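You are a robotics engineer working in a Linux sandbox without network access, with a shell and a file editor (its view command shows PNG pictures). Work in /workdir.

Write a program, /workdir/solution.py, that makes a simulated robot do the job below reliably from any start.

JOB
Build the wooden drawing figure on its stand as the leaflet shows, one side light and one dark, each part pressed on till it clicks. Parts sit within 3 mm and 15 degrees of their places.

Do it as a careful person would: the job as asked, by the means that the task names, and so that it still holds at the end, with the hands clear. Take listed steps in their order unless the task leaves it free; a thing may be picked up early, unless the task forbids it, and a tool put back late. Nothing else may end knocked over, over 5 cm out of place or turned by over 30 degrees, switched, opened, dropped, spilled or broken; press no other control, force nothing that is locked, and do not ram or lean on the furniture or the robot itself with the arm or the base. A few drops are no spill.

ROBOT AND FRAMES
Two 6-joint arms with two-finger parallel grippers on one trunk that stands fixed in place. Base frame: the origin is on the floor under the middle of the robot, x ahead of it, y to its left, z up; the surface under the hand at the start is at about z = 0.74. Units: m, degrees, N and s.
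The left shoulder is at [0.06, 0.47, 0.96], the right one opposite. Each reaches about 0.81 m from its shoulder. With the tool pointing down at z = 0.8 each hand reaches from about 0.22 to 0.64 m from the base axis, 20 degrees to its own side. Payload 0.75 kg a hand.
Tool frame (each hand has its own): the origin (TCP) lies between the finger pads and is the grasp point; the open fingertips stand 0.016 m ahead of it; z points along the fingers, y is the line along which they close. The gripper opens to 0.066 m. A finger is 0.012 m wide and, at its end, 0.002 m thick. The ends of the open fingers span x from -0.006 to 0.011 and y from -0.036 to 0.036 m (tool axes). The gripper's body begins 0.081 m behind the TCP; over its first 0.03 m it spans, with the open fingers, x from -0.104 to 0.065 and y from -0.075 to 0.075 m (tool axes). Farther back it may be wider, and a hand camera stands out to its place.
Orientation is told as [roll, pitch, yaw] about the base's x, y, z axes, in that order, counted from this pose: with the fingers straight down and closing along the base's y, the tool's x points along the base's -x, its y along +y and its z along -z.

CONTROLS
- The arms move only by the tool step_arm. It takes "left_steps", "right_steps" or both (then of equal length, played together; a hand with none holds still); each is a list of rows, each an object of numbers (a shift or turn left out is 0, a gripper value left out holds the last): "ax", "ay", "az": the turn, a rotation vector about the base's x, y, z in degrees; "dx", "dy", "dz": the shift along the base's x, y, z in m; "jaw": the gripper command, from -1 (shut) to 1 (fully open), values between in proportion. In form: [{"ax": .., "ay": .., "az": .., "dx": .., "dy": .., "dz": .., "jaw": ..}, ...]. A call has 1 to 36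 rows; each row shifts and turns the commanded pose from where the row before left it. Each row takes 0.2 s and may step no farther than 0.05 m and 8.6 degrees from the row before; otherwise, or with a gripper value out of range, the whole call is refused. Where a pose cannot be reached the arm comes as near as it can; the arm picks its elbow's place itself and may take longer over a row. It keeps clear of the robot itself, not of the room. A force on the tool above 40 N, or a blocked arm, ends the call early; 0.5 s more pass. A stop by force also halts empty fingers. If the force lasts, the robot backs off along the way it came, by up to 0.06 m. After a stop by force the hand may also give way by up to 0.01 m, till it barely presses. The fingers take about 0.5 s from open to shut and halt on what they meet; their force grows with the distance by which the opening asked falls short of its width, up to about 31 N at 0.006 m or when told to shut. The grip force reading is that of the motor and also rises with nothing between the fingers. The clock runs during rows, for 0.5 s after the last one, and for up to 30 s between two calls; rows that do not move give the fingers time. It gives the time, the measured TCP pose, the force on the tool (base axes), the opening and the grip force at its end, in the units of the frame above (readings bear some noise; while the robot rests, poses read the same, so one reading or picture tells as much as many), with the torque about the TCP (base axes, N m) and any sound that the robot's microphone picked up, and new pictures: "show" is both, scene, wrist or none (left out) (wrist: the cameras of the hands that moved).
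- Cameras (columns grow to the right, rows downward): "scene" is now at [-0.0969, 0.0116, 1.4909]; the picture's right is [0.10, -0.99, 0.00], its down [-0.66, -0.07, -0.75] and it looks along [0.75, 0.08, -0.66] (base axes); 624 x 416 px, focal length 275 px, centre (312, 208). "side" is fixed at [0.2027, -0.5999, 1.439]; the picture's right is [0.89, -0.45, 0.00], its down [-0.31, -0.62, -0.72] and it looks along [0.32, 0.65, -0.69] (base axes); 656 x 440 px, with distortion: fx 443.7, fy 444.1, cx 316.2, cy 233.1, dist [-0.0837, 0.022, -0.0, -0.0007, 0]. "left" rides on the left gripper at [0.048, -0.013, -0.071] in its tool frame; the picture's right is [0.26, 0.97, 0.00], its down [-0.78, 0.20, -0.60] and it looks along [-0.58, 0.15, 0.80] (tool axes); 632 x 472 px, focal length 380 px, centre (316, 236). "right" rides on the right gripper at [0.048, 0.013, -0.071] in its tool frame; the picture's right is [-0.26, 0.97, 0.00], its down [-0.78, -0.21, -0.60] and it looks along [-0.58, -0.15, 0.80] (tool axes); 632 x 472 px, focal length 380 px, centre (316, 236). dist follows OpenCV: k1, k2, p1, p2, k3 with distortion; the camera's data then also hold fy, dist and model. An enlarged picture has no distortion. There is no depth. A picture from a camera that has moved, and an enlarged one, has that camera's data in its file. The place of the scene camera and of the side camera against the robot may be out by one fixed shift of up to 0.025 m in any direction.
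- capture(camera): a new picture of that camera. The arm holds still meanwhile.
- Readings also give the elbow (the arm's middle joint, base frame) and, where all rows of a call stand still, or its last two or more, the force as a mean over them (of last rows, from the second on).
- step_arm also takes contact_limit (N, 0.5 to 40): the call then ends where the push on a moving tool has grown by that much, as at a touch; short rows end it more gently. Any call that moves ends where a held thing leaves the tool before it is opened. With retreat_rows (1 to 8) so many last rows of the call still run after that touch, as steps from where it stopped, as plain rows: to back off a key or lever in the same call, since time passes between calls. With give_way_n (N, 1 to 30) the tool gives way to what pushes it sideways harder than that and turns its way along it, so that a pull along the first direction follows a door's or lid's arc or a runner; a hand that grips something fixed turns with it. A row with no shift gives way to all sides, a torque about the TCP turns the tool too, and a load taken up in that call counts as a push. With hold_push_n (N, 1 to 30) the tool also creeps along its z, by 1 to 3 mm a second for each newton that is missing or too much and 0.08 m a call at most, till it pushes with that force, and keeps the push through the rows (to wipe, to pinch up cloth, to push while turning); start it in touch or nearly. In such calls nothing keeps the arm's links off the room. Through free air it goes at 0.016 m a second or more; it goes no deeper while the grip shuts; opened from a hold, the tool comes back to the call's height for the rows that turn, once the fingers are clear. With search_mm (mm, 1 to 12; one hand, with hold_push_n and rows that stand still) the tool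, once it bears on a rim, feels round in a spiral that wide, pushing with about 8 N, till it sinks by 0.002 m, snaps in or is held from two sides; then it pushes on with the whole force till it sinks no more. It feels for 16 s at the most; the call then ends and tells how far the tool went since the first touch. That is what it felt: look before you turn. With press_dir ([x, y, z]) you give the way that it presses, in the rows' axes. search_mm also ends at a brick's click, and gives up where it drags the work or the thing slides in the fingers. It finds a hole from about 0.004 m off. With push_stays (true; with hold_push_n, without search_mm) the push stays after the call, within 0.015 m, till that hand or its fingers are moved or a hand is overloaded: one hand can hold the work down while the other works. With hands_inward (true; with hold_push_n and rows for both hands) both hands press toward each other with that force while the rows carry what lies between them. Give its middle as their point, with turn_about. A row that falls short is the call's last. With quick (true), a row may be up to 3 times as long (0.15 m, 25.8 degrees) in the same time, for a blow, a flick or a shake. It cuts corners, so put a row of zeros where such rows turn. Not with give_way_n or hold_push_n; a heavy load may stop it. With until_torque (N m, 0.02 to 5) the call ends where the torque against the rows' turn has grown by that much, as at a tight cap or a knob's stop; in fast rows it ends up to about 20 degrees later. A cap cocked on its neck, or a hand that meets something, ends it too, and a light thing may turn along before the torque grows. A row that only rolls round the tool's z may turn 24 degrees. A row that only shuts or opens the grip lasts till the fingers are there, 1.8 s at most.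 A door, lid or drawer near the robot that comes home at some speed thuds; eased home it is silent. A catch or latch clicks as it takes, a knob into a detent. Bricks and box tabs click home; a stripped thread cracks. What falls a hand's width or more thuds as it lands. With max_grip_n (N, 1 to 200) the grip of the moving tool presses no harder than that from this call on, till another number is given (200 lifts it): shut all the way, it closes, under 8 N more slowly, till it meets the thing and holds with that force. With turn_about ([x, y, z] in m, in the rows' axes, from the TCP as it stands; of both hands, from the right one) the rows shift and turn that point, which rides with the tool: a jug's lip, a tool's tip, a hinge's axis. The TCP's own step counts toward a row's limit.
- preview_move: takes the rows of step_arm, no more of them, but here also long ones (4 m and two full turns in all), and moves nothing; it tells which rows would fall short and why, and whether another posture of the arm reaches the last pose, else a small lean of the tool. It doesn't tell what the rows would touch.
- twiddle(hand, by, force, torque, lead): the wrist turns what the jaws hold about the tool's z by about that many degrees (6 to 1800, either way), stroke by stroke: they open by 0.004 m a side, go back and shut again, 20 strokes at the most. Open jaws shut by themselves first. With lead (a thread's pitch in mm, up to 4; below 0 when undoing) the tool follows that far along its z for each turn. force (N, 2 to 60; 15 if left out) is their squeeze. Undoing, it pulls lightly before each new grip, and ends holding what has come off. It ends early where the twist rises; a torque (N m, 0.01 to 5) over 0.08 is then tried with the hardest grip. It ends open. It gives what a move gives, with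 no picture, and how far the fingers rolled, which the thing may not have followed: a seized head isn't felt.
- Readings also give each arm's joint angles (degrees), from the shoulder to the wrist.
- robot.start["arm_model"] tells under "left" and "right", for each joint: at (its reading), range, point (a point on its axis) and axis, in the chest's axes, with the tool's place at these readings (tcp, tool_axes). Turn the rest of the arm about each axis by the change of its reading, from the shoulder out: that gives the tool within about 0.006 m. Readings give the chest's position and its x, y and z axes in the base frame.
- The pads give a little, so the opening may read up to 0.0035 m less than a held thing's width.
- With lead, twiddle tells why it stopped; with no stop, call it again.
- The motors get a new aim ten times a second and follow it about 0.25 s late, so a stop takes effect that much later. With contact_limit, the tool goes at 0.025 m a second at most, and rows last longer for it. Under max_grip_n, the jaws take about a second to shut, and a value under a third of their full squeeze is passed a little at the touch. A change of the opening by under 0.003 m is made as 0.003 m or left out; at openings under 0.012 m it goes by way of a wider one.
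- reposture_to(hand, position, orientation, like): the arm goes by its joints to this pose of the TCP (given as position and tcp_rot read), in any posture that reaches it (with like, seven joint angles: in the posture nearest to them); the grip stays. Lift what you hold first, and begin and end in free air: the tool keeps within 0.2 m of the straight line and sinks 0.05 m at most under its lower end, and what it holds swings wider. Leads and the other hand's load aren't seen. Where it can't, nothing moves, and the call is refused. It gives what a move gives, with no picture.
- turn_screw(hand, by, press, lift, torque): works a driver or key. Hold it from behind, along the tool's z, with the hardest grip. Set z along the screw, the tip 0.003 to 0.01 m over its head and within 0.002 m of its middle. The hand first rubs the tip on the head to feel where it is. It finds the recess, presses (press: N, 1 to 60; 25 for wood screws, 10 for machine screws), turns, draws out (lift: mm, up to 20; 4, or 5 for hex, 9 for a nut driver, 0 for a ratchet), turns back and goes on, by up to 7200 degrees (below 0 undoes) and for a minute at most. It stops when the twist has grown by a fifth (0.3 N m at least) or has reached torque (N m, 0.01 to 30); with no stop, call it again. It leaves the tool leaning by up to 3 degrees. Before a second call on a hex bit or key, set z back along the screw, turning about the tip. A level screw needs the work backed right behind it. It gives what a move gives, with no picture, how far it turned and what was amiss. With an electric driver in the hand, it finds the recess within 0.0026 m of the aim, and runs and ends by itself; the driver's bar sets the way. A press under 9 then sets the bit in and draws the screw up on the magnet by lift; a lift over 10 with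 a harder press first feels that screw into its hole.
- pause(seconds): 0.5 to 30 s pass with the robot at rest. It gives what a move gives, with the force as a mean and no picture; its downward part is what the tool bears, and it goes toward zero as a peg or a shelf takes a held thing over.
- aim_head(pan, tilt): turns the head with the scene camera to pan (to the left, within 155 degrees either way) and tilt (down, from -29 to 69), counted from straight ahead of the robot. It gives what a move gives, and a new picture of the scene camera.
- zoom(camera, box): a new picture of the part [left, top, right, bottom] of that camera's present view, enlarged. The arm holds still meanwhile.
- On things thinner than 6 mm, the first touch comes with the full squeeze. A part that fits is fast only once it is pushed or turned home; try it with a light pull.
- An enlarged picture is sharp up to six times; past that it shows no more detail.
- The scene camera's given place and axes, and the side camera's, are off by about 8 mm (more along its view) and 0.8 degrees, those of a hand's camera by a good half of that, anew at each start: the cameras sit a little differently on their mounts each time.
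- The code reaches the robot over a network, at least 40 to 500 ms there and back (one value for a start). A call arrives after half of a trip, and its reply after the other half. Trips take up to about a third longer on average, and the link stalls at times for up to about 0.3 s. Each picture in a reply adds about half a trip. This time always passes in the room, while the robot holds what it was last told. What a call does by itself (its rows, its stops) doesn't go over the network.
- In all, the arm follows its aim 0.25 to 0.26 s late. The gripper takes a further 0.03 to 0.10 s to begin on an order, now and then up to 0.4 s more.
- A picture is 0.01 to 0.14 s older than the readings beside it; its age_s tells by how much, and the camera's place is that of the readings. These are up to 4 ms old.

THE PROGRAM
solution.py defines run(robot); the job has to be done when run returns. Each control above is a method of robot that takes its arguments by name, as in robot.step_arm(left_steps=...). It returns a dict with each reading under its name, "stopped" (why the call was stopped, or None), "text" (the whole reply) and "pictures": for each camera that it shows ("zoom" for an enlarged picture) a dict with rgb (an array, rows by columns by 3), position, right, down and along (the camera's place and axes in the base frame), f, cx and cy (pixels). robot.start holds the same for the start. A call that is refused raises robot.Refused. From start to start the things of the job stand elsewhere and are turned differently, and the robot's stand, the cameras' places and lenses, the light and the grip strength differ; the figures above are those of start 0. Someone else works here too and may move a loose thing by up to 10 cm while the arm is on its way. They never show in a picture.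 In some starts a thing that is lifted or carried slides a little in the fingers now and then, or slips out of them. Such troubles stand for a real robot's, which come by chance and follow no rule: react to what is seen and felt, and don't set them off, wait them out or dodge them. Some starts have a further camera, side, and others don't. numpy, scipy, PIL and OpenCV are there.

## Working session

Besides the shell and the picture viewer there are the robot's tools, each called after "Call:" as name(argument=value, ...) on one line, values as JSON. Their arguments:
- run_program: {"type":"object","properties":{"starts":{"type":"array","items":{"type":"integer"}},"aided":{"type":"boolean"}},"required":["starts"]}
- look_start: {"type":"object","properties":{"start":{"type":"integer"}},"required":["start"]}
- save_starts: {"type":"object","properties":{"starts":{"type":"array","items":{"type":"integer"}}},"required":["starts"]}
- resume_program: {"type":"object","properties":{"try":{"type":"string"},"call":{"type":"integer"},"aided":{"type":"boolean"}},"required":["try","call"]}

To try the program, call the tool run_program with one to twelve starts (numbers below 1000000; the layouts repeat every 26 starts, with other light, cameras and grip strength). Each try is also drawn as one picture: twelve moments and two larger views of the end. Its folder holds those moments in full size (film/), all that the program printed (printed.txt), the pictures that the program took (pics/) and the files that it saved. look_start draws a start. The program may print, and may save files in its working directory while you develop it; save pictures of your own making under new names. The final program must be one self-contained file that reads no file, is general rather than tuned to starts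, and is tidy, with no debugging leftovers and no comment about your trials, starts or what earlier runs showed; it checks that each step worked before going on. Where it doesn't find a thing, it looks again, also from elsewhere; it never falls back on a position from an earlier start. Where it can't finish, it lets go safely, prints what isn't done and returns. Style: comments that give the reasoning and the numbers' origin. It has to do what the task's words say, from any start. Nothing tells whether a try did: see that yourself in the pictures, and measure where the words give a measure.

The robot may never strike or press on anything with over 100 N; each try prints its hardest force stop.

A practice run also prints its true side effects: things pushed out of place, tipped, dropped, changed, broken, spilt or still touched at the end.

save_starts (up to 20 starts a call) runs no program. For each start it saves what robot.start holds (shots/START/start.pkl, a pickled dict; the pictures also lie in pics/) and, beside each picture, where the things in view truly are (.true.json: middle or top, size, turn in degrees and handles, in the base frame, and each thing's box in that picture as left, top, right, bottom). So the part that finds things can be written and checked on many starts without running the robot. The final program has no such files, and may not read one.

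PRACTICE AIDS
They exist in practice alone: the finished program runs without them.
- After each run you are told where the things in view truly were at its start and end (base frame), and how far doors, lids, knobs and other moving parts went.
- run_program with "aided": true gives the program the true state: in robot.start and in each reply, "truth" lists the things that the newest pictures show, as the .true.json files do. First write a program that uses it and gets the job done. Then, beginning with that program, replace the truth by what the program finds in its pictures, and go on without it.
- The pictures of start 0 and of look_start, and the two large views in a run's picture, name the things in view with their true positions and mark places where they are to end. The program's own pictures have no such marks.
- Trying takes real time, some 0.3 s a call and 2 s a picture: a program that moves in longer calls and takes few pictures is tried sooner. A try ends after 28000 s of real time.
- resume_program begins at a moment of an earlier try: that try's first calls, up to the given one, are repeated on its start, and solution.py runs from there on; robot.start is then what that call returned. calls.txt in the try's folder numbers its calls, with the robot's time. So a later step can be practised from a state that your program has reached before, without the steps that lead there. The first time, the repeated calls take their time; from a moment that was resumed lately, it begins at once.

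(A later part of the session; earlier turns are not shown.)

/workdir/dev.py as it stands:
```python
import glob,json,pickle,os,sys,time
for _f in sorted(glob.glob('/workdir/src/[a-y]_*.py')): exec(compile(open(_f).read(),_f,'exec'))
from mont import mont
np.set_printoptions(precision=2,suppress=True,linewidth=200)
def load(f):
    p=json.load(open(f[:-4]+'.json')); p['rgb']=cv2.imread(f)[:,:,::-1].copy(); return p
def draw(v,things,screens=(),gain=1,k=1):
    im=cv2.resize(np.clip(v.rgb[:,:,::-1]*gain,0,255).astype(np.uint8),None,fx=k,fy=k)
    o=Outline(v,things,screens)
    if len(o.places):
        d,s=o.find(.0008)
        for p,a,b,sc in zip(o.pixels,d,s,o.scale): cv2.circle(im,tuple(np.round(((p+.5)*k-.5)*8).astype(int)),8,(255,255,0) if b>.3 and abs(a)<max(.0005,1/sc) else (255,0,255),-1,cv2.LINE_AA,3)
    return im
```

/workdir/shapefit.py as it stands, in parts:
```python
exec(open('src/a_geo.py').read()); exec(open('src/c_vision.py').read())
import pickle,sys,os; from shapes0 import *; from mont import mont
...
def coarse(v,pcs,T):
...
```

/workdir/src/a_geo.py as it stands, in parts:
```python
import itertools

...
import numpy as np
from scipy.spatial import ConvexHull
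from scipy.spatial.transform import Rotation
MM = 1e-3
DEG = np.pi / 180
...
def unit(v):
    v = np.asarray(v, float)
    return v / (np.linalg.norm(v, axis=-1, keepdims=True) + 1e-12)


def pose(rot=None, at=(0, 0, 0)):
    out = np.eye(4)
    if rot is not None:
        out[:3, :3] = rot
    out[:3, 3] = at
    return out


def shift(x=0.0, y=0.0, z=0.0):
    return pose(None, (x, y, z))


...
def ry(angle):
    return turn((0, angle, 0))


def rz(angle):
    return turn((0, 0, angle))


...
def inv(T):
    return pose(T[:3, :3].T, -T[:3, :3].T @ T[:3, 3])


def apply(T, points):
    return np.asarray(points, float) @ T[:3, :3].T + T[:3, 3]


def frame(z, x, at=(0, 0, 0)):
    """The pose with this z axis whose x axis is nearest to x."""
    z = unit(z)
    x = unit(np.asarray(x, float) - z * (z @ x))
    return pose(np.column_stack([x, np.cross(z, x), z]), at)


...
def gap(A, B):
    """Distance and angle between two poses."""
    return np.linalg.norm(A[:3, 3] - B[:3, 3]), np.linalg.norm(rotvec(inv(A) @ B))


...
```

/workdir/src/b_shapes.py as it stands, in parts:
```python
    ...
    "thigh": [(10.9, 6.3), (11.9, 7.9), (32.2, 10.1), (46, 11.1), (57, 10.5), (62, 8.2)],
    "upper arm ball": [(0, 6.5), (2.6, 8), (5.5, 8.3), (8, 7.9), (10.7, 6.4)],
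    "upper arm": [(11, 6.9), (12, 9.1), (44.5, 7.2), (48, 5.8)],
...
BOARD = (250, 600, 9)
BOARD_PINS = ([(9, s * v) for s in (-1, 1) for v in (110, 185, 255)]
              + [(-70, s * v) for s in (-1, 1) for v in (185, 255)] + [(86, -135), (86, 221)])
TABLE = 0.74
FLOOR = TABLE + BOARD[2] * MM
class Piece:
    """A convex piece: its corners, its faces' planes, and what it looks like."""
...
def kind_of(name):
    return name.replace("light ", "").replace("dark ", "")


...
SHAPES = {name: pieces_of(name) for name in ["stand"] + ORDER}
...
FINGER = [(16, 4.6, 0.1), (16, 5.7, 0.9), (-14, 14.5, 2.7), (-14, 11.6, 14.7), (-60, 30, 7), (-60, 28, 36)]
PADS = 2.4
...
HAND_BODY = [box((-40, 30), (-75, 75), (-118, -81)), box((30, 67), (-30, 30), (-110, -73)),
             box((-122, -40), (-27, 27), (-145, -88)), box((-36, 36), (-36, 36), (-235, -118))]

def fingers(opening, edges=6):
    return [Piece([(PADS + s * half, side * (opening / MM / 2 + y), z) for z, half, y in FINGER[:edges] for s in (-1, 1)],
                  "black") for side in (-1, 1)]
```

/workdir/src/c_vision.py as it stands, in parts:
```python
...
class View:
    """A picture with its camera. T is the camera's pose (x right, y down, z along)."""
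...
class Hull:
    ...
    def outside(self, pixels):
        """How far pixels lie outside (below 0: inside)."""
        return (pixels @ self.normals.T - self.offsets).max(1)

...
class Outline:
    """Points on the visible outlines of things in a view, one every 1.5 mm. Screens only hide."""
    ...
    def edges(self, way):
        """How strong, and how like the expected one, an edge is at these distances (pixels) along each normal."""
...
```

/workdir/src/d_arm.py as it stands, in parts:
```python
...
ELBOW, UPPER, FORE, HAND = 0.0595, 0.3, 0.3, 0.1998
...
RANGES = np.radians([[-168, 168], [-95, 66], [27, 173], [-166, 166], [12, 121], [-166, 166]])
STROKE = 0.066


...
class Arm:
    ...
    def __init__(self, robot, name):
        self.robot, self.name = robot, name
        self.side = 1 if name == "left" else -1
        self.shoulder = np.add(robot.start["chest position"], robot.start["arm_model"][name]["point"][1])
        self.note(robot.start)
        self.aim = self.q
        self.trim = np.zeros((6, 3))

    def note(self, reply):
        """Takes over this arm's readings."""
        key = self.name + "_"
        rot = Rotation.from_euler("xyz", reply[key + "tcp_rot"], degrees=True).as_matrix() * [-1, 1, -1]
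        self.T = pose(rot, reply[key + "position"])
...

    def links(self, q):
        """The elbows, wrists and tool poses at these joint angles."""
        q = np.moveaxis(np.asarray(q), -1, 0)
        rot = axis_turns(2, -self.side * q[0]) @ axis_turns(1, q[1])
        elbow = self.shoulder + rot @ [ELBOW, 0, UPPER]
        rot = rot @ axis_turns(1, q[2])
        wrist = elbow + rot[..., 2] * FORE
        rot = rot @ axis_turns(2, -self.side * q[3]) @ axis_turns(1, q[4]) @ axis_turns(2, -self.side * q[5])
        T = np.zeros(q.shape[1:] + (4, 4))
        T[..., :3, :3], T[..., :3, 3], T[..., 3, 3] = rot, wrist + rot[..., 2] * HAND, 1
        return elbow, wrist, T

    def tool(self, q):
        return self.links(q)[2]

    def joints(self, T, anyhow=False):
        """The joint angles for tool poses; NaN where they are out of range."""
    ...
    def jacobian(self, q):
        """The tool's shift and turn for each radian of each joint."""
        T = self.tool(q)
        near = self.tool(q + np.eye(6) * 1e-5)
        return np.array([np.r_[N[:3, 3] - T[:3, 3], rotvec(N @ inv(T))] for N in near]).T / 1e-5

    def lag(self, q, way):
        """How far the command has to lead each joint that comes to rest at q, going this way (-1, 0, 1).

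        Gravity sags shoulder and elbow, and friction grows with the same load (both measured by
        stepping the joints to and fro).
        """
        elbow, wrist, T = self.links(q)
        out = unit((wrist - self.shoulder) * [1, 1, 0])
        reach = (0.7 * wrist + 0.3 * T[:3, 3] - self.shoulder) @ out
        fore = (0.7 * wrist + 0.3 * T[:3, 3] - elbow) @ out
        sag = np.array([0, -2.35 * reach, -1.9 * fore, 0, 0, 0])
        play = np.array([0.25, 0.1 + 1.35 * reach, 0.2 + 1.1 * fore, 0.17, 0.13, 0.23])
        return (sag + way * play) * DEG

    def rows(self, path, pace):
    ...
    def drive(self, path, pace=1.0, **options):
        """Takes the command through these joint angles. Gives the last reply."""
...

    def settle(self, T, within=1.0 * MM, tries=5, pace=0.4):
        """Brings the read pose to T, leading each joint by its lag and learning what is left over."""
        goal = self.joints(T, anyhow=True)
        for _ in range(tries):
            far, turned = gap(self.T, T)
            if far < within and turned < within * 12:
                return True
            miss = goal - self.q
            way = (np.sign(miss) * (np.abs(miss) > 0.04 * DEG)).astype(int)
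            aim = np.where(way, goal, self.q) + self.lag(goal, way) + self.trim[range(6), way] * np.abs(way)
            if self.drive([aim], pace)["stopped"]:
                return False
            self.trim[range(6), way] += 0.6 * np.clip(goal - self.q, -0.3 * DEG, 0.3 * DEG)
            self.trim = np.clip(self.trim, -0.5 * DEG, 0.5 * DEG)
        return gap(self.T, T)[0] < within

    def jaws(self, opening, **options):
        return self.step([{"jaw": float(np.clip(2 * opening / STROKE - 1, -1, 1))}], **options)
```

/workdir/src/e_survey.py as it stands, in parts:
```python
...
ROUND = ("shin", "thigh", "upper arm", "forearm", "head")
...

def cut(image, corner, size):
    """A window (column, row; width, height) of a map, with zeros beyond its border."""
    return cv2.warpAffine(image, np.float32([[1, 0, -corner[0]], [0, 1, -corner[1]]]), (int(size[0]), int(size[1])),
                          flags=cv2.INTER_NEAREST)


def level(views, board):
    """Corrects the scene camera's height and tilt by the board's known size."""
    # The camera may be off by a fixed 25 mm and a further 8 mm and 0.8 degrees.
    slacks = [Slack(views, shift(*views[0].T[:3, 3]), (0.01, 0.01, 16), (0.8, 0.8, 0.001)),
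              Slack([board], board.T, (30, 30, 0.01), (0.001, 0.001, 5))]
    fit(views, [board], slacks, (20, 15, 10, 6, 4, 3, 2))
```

View /workdir/v/a.png

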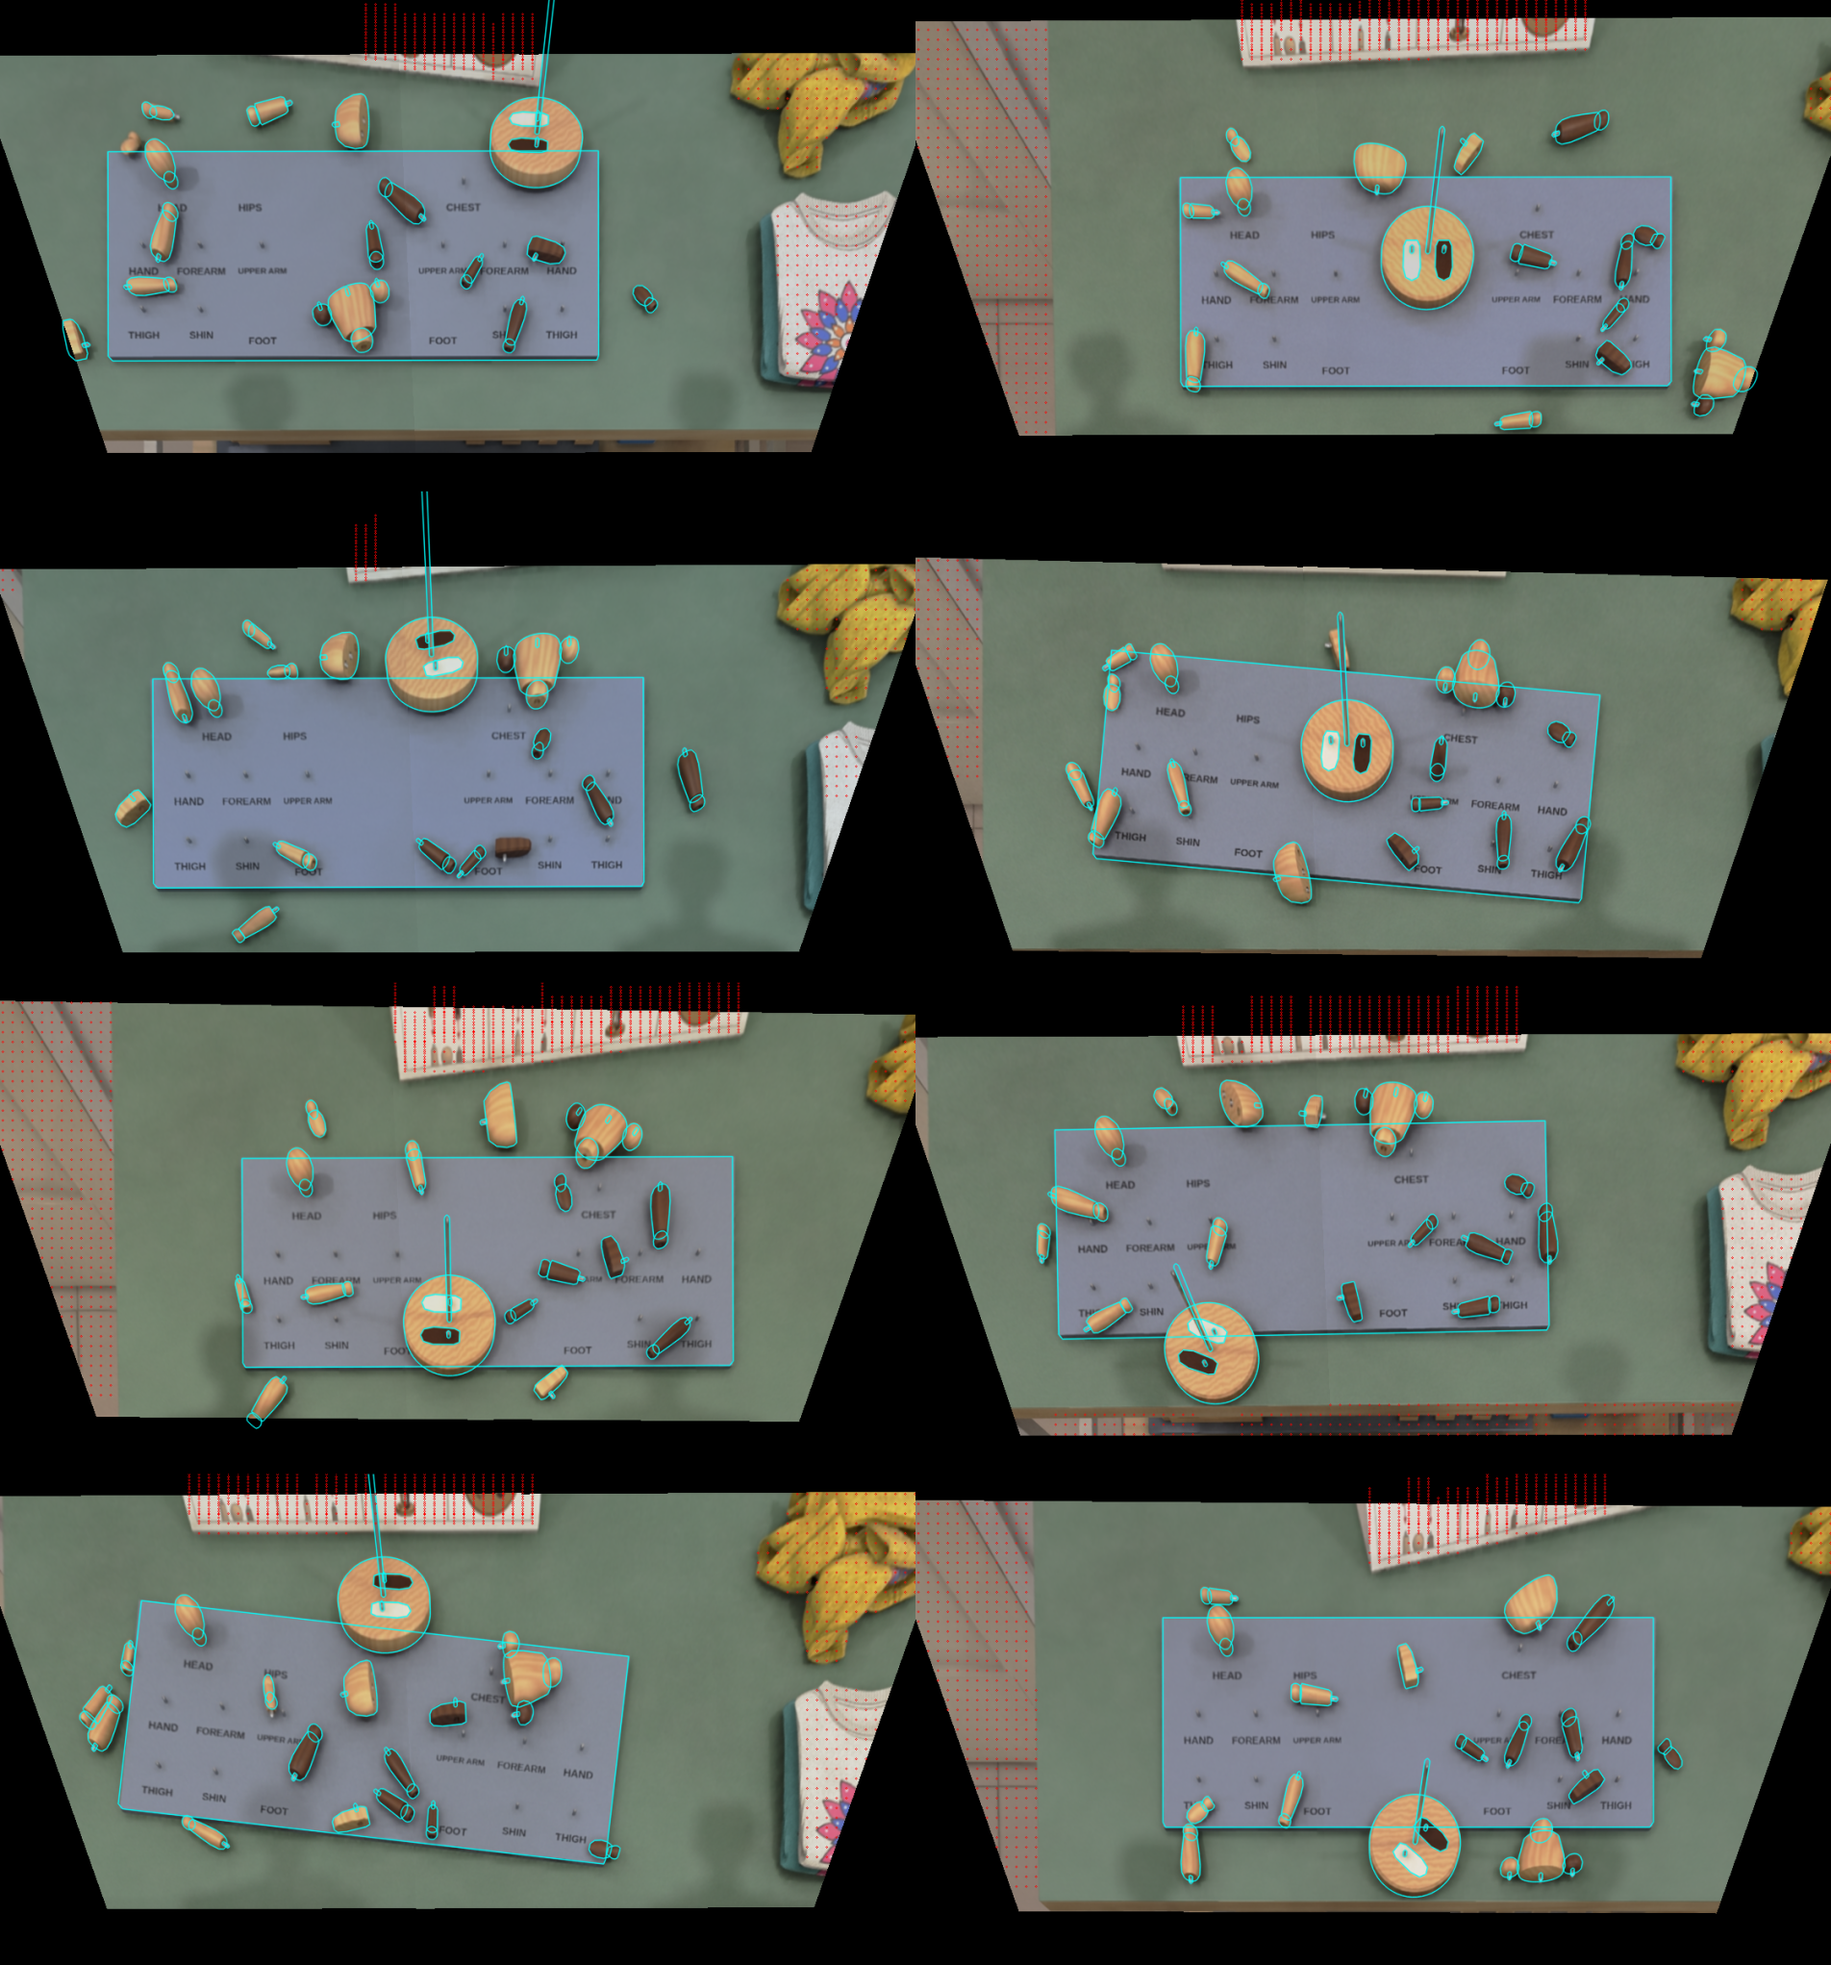

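```bash
cd /workdir && sed -i 's/^import itertools/import collections\nimport functools\nimport itertools/' src/a_geo.py && python3 - <<'E'
s=open('src/d_arm.py').read()
s=s.replace('''STROKE = 0.066
''','''# The joints' stiffness (N m a radian), from how far they yield to a known load.
STIFFNESS = np.array([230, 185, 230, 60, 75, 40])
STROKE = 0.066
''')
s=s.replace('''        self.trim = np.zeros((6, 3))
''','''        self.trim = np.zeros((6, 3))
        self.camera = inv(self.T) @ View(robot.start["pictures"][name]).T
        # What the pictures add to the read pose: a shift (base axes) and a turn (tool axes).
        self.off, self.askew = np.zeros(3), np.eye(4)
        self.load, self.grip, self.weight = None, None, 0.0
''')
a=s.index('    def links(self')
s=s[:a]+'''    def where(self):
        """Where the tool is believed to be."""
        return shift(*self.off) @ self.T @ self.askew

    def reading(self, T):
        """What the tool's pose reads when it is at T."""
        return shift(*-self.off) @ T @ inv(self.askew)

    def seen_at(self, T):
        self.off = T[:3, 3] - self.T[:3, 3]
        self.askew = pose(self.T[:3, :3].T @ T[:3, :3])

'''+s[a:]
s=s.replace('''    def lag(self, q, way):
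        """How far the command has to lead each joint that comes to rest at q, going this way (-1, 0, 1).

        Gravity sags shoulder and elbow, and friction grows with the same load (both measured by
        stepping the joints to and fro).
''','''    def lag(self, q, way, push=0.0):
        """How far the command has to lead each joint that comes to rest at q, going this way (-1, 0, 1).

        Gravity sags shoulder and elbow, and friction grows with the same load (both measured by
        stepping the joints to and fro). To push down with some newtons, the command leads further.
''')
s=s.replace('''        return (sag + way * play) * DEG
''','''        force = self.weight - push
        return (sag + way * play) * DEG + (self.jacobian(q)[2] * force / STIFFNESS if force else 0)
''')
a=s.index('    def settle(self'); b=s.index('    def jaws(')
s=s[:a]+'''    def glide(self, poses, pace=0.4, **options):
        """Goes through read poses that lie close together.

        A joint that turns back first has to take up its friction. That is done on the spot, or else
        the joints would set off one after the other and swing the tool some millimetres aside.
        """
        path, q = [], self.q
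        for T in poses:
            goal = self.joints(T, anyhow=True)
            way = (np.sign(goal - q) * (np.abs(goal - q) > 0.04 * DEG)).astype(int)
            lead = self.lag(goal, way) + self.trim[range(6), way] * np.abs(way)
            path += [q + lead, np.where(way, goal, q) + lead]
            q = goal
        reply = self.drive(path, pace, **options)
        self.last = way, goal
        return reply

    def settle(self, T, within=1.0 * MM, tries=4, pace=0.4):
        """Brings the read pose to T, learning what is left of each joint's lag. Tells whether it got there."""
        def there():
            far, turned = gap(self.T, T)
            return far < within and turned < within * 15

        for _ in range(tries):
            if there() or self.glide([T], pace)["stopped"]:
                break
            way, goal = self.last
            self.trim[range(6), way] += 0.5 * np.clip(goal - self.q, -0.3 * DEG, 0.3 * DEG)
            self.trim = np.clip(self.trim, -0.4 * DEG, 0.4 * DEG)
        return there()

'''+s[b:]
open('src/d_arm.py','w').write(s)
s=open('src/c_vision.py').read()
s+='''def search(view, things, screens, reach):
    """The shift across the view, up to reach (m), that lays the things' outlines best on wooden edges."""
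    line = Outline(view, things, screens)
    wooden = np.flatnonzero((line.stuff == "light") | (line.stuff == "dark"))
    if len(wooden) < 15:
        return np.zeros(3)
    wooden = wooden[::len(wooden) // 400 + 1]
    # Work at about a pixel a millimetre.
    shrink = min(1.0, 1000 / np.median(line.scale[wooden]))
    scale = shrink * np.median(line.scale[wooden])
    rgb, wood = (cv2.resize(image, None, fx=shrink, fy=shrink, interpolation=cv2.INTER_AREA) for image in (view.rgb, view.wood))
    level = rgb.mean(2) + 30
    across, down = (cv2.Sobel(rgb, -1, k, 1 - k) / 4 for k in (1, 0))
    r = int(reach * scale) + 1
    total = np.zeros((2 * r + 1, 2 * r + 1), np.float32)
    bins = np.round(np.arctan2(*line.normals[wooden].T[::-1]) / (np.pi / 6)).astype(int) % 12
    for k in set(bins):
        c, s = np.cos(k * np.pi / 6), np.sin(k * np.pi / 6)
        inner, outer = (cut(wood, (round(side * 2 * c), round(side * 2 * s)), wood.shape[::-1]) for side in (-1, 1))
        edge = np.minimum(np.linalg.norm(c * across + s * down, axis=2) / level, 0.25) * inner * (1 - 0.65 * outer)
        edge = np.pad(cv2.GaussianBlur(edge, (0, 0), 1.3), r + 1)
        for u, v in np.round((line.pixels[wooden[bins == k]] + 0.5) * shrink + 0.5).astype(int):
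            total += edge[v:v + 2 * r + 1, u:u + 2 * r + 1]
    way = np.arange(-r, r + 1) / r
    v, u = np.unravel_index((total * np.exp(-0.3 * (way[:, None] ** 2 + way ** 2))).argmax(), total.shape)
    return view.T[:3, :2] @ (u - r, v - r) / scale


def cut(image, corner, size):
    """A window (column, row; width, height) of a map, with zeros beyond its border."""
    return cv2.warpAffine(image, np.float32([[1, 0, -corner[0]], [0, 1, -corner[1]]]), (int(size[0]), int(size[1])),
                          flags=cv2.INTER_NEAREST)


'''
open('src/c_vision.py','w').write(s)
s=open('src/e_survey.py').read()
a=s.index('def cut('); b=s.index('def level(')
open('src/e_survey.py','w').write(s[:a]+s[b:])
E
cat > src/f_plan.py <<'E'
# ---------------------------------------------------------------------------
# Choosing grips and ways
# ---------------------------------------------------------------------------

# Where each kind can be held: a point between the pads (mm), the bearings about its axis from which the
# hand may come (0: closing across its x), and how poor a hold that is for pressing it on.
SKEWED = (-20, -10, 10, 20, 160, 170, 190, 200)
HOLDS = {
    "foot": [((0, -10, 7), (90, 270), 0), ((0, -6, 8), (0, 180), 0), ((0, -10, 7), (75, 105, 255, 285), np.inf)],
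    "shin": [((0, 0, 32), (0,), 0), ((0, 0, 42), (0,), 0.5), ((0, 0, 22), (0,), 1)],
    "thigh": [((0, 0, 34), (0,), 0), ((0, 0, 46), (0,), 0.5), ((0, 0, 22), (0,), 1)],
    "upper arm": [((0, 0, 26), (0,), 0), ((0, 0, 36), (0,), 0.7), ((0, 0, 18), (0,), 0.7)],
    "forearm": [((0, 0, 22), (0,), 0), ((0, 0, 28), (0,), 0.7), ((0, 0, 16), (0,), 0.7)],
    "hand": [((0, 0, 21), (0, 90), 0), ((0, 0, 21), SKEWED[:4], np.inf)],
    "head": [((0, 0, 30), (0,), 0)],
    "hips": [((0, 0, 13), (0, 90), 0), ((0, 0, 21), (0,), 1.5), ((0, 0, 16), SKEWED[:4], np.inf)],
    "chest": [((0, 0, 28), (0, 180), 0), ((0, 0, 50), (90, 270), 2), ((0, 0, 28), SKEWED, np.inf)],
    "stand": [((0, 0, 140), range(0, 360, 15), 0)],
}
# How far the hand may lean from square to the part's axis, over its pin.
LEANS = (-45, -30, -15, 0, 10, 20, 28, 35, 45, 60, 75, 90)
# The fingertips reach this far past the point held, unless the table is in the way.
OVERLAP = 9 * MM
# The fingers come down this much wider than the part.
CLEARANCE = 13 * MM

Grips = collections.namedtuple("Grips", "poses widths costs")
Step = collections.namedtuple("Step", "cost arm index take put")


@functools.cache
def skin(name, spacing):
    """Points all over a thing's surface."""
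    out = []
    for piece in SHAPES[name]:
        axes = [np.linspace(low, high, int((high - low) / spacing) + 2) for low, high in zip(piece.points.min(0), piece.points.max(0))]
        grid = np.stack(np.meshgrid(*axes), -1).reshape(-1, 3)
        heights = grid @ piece.planes[:, :3].T + piece.planes[:, 3]
        shell = np.abs(heights.max(1)) < 0.6 * spacing
        out.append((grid - piece.planes[heights.argmax(1), :3] * heights.max(1, keepdims=True))[shell])
    return np.vstack(out)


def symmetries(name):
    """The turns that leave a part looking the same."""
    kind = kind_of(name)
    step = 10 if kind in ROUND else 180 if kind in ("hips", "hand") else 360
    return np.array([rz(a * DEG) for a in range(0, 360, step)])


@functools.cache
def grips(name):
    """All grips on a part: the tool's poses in its frame, the openings, and the costs for pressing it on."""
    z, half, inner = np.array(FINGER)[[4, 2, 0]].T * MM
    out = []
    for point, bearings, cost in HOLDS[kind_of(name)]:
        for bearing, lean, low in itertools.product(bearings, LEANS, (1, -1)):
            along = -np.array([0, np.cos(lean * DEG), np.sin(lean * DEG)])
            T = shift(*np.multiply(point, MM)) @ rz(bearing * DEG) @ frame(along, low * np.cross((1, 0, 0), along))
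            T = T @ shift(-PADS * MM, 0, OVERLAP - z[-1])
            local = apply(inv(T), skin(name, 2 * MM))
            between = local[(local[:, 2] < z[-1]) & (np.abs(local[:, 0] - PADS * MM) < np.interp(local[:, 2], z, half))]
            left, right = ((side * between[:, 1] - np.interp(between[:, 2], z, inner)).max() for side in (1, -1))
            if left + right > STROKE - 3 * MM or min(piece.outside(local).min() for piece in HAND_BODY) < 10 * MM:
                continue
            # With the camera on the hole's side it sees the joint from the side, best at a lean of about 20 degrees.
            pressing = cost + ((lean - 20) / 25) ** 2 if low > 0 and lean >= 0 else np.inf
            if name == "stand":
                pressing = ((lean - 70) / 30) ** 2 if lean > 20 else np.inf
            out.append((T @ shift(0, (left - right) / 2, 0), left + right, pressing))
    return Grips(*map(np.array, zip(*out)))


def strain(arm, T):
    """The cost of postures: none in the middle of the joints' ranges, endless beyond them."""
    q = arm.joints(T)
    spare = np.minimum(q - RANGES[:, 0], RANGES[:, 1] - q) / (np.array([10, 10, 30, 20, 20, 20]) * DEG)
    cost = 3 * (np.clip(1 - spare, 0, 1) ** 2).sum(-1)
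    # The wrist also keeps away from the trunk and from its own shoulder's column.
    wrist = T[..., :3, 3] - HAND * T[..., :3, 2]
    near = (wrist[..., 0] < 0.1) | (np.linalg.norm((wrist - arm.shoulder)[..., :2], axis=-1) < 0.17)
    return np.where(np.isnan(cost) | near, np.inf, cost)


def lowest(T, points):
    return (T[..., 2, :3] @ points.T).min(-1) + T[..., 2, 3]


BODY_POINTS = np.vstack([piece.points for piece in HAND_BODY])


class Obstacles:
    """What an arm has to keep clear of, as clouds of points, and the table."""

    def __init__(self, board, things, clutter):
        self.board, self.things = board, list(things)
        pins = apply(board.T, [(u * MM, v * MM, z * MM) for u, v in BOARD_PINS for z in (2, 5, 8)])
        self.fine = np.vstack([pins] + [apply(thing.T, skin(thing.name, 3 * MM)) for thing in self.things])
        self.coarse = np.vstack([pins, clutter] + [apply(thing.T, skin(thing.name, 8 * MM)) for thing in self.things])

    def floor(self, points):
        """The height of table or board, whose edge is counted 3 mm wide."""
        local = np.abs(apply(inv(self.board.T), points)[..., :2])
        return np.where((local < np.multiply(BOARD[:2], MM / 2) + 3 * MM).all(-1), FLOOR, TABLE)

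    def tips(self, T, opening):
        """How far the fingertips are above the floor."""
        corners = np.zeros(np.shape(opening) + (4, 3)) + [((PADS + x) * MM, 0, FINGER[0][0] * MM) for x in (-5.5, 5.5) * 2]
        corners[..., 1] = np.multiply.outer(np.add(opening, 2 * MM) / 2, (1, 1, -1, -1))
        corners = corners @ np.swapaxes(T[..., :3, :3], -1, -2) + T[..., None, :3, 3]
        return (corners[..., 2] - self.floor(corners)).min(-1)

    def finger_room(self, T, opening):
        near = self.fine[np.abs(self.fine - T[:3, 3]).max(1) < 0.1]
        local = apply(inv(T), np.vstack([near, T[:3, 3] + 1]))
        return min(piece.outside(local).min() for piece in fingers(round(opening, 3)))

    def body_room(self, arm, T, more=()):
        """The least room around hand and forearm (and more pieces in the tool's frame) at one pose."""
        local = apply(inv(T), self.coarse)
        local = np.vstack([local[np.abs(local + (0.02, 0, 0.09)).max(1) < 0.2], np.ones(3)])
        pieces = [*HAND_BODY, *more]
        room = min(piece.outside(local).min() for piece in pieces)
        room = min(room, min(lowest(T, piece.points) for piece in pieces) - FLOOR)
        elbow, wrist, _ = arm.links(arm.joints(T, anyhow=True))
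        high = self.coarse[self.coarse[:, 2] > min(wrist[2], elbow[2]) - 0.08] - wrist
        share = np.clip(high @ (elbow - wrist) / FORE ** 2, 0, 1)
        return min(room, np.linalg.norm(high - share[:, None] * (elbow - wrist), axis=1).min(initial=1) - 0.04)

    def crowding(self, arm, poses, opening):
        """The cost of how near the hand comes to things along these poses.

        Fingertips are placed to a millimetre or two and may brush a loose part. The hand's body may be
        6 mm from where it is thought to be.
        """
        body = min(self.body_room(arm, T) for T in poses)
        if body < 6 * MM:
            return np.inf
        finger = min(self.finger_room(T, opening) for T in poses)
        if finger < -2 * MM:
            return np.inf
        return (max(0, 4 * MM - finger) / (2 * MM)) ** 2 + (max(0, 20 * MM - body) / (10 * MM)) ** 2

    def route(self, arm, goal):
        """Joint angles that lead from the arm's posture to the goal's, clear of everything; None if none do."""
        more = list(fingers(round(arm.opening, 3)))
        if arm.load:
            held = apply(arm.grip, arm.load.points) / MM
            more.append(Piece(held[ConvexHull(held).vertices], ""))
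        ends = [arm.q, goal]
        rooms = [self.body_room(arm, arm.tool(q), more) for q in ends]
        spots = [arm.tool(q)[:3, 3] for q in ends]

        def clear(a, b):
            count = int(np.abs(b - a) @ (0.5, 0.5, 0.4, 0.2, 0.25, 0.12) / 0.02) + 2
            for T in arm.tool(np.linspace(a, b, count))[np.argsort(np.abs(np.arange(count) % 4 - 2), kind="stable")]:
                # 25 mm of room are wanted on the way; near its ends only what these have.
                need = min([0.025] + [room - MM + 0.15 * np.linalg.norm(T[:3, 3] - at) for room, at in zip(rooms, spots)])
                if self.body_room(arm, T, more) < need or np.isinf(strain(arm, T)) and T[0, 3] - HAND * T[0, 2] < 0.08:
                    return False
            return True

        stops = [shift(0, 0, up) @ arm.tool(q) @ shift(0, 0, -back) for q in ends for up, back in ((0.06, 0), (0.04, 0.07), (0.14, 0.04))]
        random = np.random.default_rng(0)
        stops += [shift(x, y * arm.side, z) @ rz(-arm.side * a) @ ry(b)
                  for x, y, z, a, b in random.uniform((0.22, 0.1, 0.9, -0.3, 2.0), (0.5, 0.45, 1.2, 1.5, 3.1), (14, 5))]
        nodes = np.array(ends + [q for q in arm.joints(np.array(stops)) if not np.isnan(q).any()])
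        lengths = np.linalg.norm((nodes[:, None] - nodes) * (0.5, 0.5, 0.4, 0.15, 0.2, 0.08), axis=2) + 0.03
        checked = set()
        while True:
            before = dijkstra(lengths, indices=0, return_predecessors=True)[1]
            if before[1] < 0:
                return None
            chain = [1]
            while chain[0]:
                chain.insert(0, before[chain[0]])
            for a, b in zip(chain, chain[1:]):
                if (a, b) not in checked and not clear(nodes[a], nodes[b]):
                    lengths[a, b] = lengths[b, a] = 0
                    break
                checked.add((a, b))
            else:
                return list(nodes[chain[1:]])


def lookout(T, back=0.075):
    """A pose short of T from which the camera has T's spot in view and the fingers don't hide it."""
    return T @ shift(0.15 * back, 0, -back)


def hover(T, up=0.03, back=0.0):
    return shift(0, 0, up) @ T @ shift(0, 0, -back)


def table_poses(arm, name, places, obstacles, turns):
    """The tool's poses for each place, turn and grip, backed off till the tips clear the floor, and their costs."""
    grip = grips(name)
    T = (places[:, None] @ turns)[:, :, None] @ grip.poses
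    opening = np.minimum(grip.widths + CLEARANCE, STROKE) + np.zeros(T.shape[:3])
    down = -T[..., 2, 2]
    back = np.clip((0.5 * MM - obstacles.tips(T, opening)) / np.maximum(down, 0.05), 0, None)
    T[..., :3, 3] -= T[..., :3, 2] * back[..., None]
    cost = np.full(back.shape, np.inf)
    fair = (back < OVERLAP - 1.5 * MM) & (down > 0.05) & (lowest(T, BODY_POINTS) > FLOOR + 6 * MM)
    skew = np.arcsin(np.clip(T[fair][:, 2, 1], -1, 1))
    cost[fair] = (strain(arm, T[fair]) + np.minimum(strain(arm, lookout(T[fair])), 20) + (skew / (12 * DEG)) ** 2
                  + (np.clip(back[fair] - OVERLAP + 5 * MM, 0, None) / (2 * MM)) ** 2)
    return T, cost, opening


def cheapest(guesses, extra, limit=60):
    """Goes through options by their first costs, adding the extra cost of each, till none can be cheaper.

    Gives the best total and its index.
    """
    best = np.inf, None
    for flat in np.argsort(guesses, axis=None)[:limit]:
        index = np.unravel_index(flat, guesses.shape)
        if guesses[index] >= best[0] - 0.2:
            break
        total = guesses[index] + extra(index)
        if total < best[0]:
            best = total, index
    return best


class Planner:
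    """Plans how one part gets to its goal: at once, or by way of a spot where it is taken anew."""

    def __init__(self, arms, thing, goals, obstacles, spent, at_goal=None):
        self.arms, self.thing, self.goals, self.obstacles = arms, thing, goals, obstacles
        self.at_goal = at_goal or obstacles
        self.name, self.grips, self.turns = thing.name, grips(thing.name), symmetries(thing.name)
        self.takes, self.seats = {}, {}
        for arm in arms:
            T, cost, opening = (part[0] for part in table_poses(arm, self.name, thing.T[None], obstacles, self.turns))
            # Grips that have failed before cost more.
            self.takes[arm] = T, cost + [3 * spent[self.name, arm.name, k] for k in range(T.shape[1])], opening
            T = (goals[:, None] @ self.turns).reshape(-1, 1, 4, 4) @ self.grips.poses
            cost = strain(arm, T) + strain(arm, hover(T, 0.04, 0.04)) + self.grips.costs
            cost[lowest(T, BODY_POINTS) < FLOOR + 6 * MM] = np.inf
            self.seats[arm] = T, cost + self.bearing_cost(arm, T)
        self.seat = functools.cache(self.seat)
        self.take = functools.cache(self.take)

    def bearing_cost(self, arm, T):
        """From the side, the hand leaves the joint in the scene camera's view, and its own side of the figure is nearer."""
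        if self.name == "stand":
            return 0
        side = np.sign(self.goals[0, 1, 3] - self.at_goal.things[0].T[1, 3] + arm.side * 5 * MM)
        return 1.5 * (1 + side * unit(T[..., :2, 2])[..., 1])

    def seat(self, arm, k):
        """The cost of pressing the part on with this grip, and the tool's pose for it."""
        T, cost = self.seats[arm]
        opening = min(self.grips.widths[k] + 5 * MM, STROKE)
        total, index = cheapest(cost[:, k], lambda i: self.at_goal.crowding(arm, [T[i[0], k], hover(T[i[0], k])], opening), 12)
        return total, T[index[0], k] if index else None

    def reach_in(self, arm, T, opening):
        return self.obstacles.crowding(arm, [T, T @ shift(0, 0, -0.02), hover(T, 0.04), lookout(T)], opening)

    def take(self, arm, j, k):
        T, _, opening = self.takes[arm]
        return self.reach_in(arm, T[j, k], opening[j, k])

    def direct(self):
        """The best step that takes the part straight to its goal, or None."""
        steps = []
        for arm in self.arms:
            T, cost, _ = self.takes[arm]
            least = self.seats[arm][1].min(0)

            def extra(index):
                seat = self.seat(arm, index[1])[0] - least[index[1]]
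                return seat if np.isinf(seat) else seat + self.take(arm, *index)
            total, index = cheapest(cost + least, extra, 150)
            if index:
                steps.append(Step(total, arm, index[1], T[index], None))
        return min(steps, key=lambda step: step.cost, default=None)

    def by_way_of(self, places, costs, onward=True):
        """The best step that puts the part down at one of these places; if onward, where it can go on from."""
        turns = self.turns[:1] if kind_of(self.name) in ROUND else self.turns
        there = {arm: table_poses(arm, self.name, places, self.obstacles, turns) for arm in self.arms}
        seats = {arm: np.array([self.seat(arm, k)[0] if np.isfinite(there[arm][1][..., k]).any() else np.inf
                                for k in range(len(self.grips.costs))]) for arm in self.arms}
        ahead = np.stack([there[arm][1] + seats[arm] for arm in self.arms], 1)
        least = ahead.min((1, 2, 3))

        @functools.cache
        def go_on(p):
            def extra(index):
                T, _, opening = there[self.arms[index[0]]]
                return self.reach_in(self.arms[index[0]], T[p][index[1:]], opening[p][index[1:]])
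            return cheapest(ahead[p], extra, 8)[0] - least[p] if onward else 0

        steps = []
        for arm in self.arms:
            T, cost, _ = self.takes[arm]
            options = np.column_stack(np.unravel_index(np.argsort(cost, axis=None)[:150], cost.shape))
            best = {}
            for j, k in options:
                if np.isfinite(cost[j, k]) and k not in best and len(best) < 40 and np.isfinite(self.take(arm, j, k)):
                    best[k] = j, cost[j, k] + self.take(arm, j, k)
            first = np.array([best[k][1] if k in best else np.inf for k in range(cost.shape[1])])
            put, put_cost, opening = there[arm]
            guesses = first + put_cost + (costs + (least if onward else np.minimum(least, 15)))[:, None, None]

            def extra(index):
                rest = go_on(index[0])
                return rest if np.isinf(rest) else rest + self.reach_in(arm, put[index], opening[index])
            total, index = cheapest(guesses, extra, 200)
            if index:
                k = index[2]
                steps.append(Step(total, arm, k, T[best[k][0], k], places[index[0]] @ turns[index[1]]))
        return min(steps, key=lambda step: step.cost, default=None)


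E
sed -i 's/^from scipy.spatial import ConvexHull/from scipy.sparse.csgraph import dijkstra\nfrom scipy.spatial import ConvexHull/' src/a_geo.py
sed -i 's/^def fingers(/@functools.cache\ndef fingers(/' src/b_shapes.py
python3 - <<'E'
from dev import *
for n in SHAPES:
    if 'dark' in n: continue
    t=time.time(); g=grips(n); print(n,len(g.costs),np.isfinite(g.costs).sum(),(np.unique(g.widths.round(3))/MM).astype(int),len(skin(n,3*MM)),len(skin(n,8*MM)),round(time.time()-t,1))
g=grips('light shin'); print(g.poses[np.argmin(g.costs)])
E
```

```text
stand 480 288 [3 4 5] 4114 666 3.8
light foot 192 36 [17 18 42 42] 472 108 0.3
light shin 72 27 [13 14 15 16] 488 135 0.2
light thigh 72 27 [17 18 19 20 21] 734 140 0.2
hips 168 27 [32 33 57 58 58 60 61 62] 1014 184 0.4
chest 152 24 [30 31 32 46 47 48 49 50 62] 2008 430 0.8
head 24 9 [27 28] 612 108 0.1
light upper arm 72 27 [14 15 16 17] 584 144 0.1
light forearm 72 27 [10 11 12] 366 77 0.1
light hand 144 18 [ 8  9 16 17] 338 78 0.1
[[ 0.    1.    0.   -0.  ]
 [ 0.34  0.   -0.94  0.01]
 [-0.94  0.   -0.34  0.04]
 [ 0.    0.    0.    1.  ]]
```

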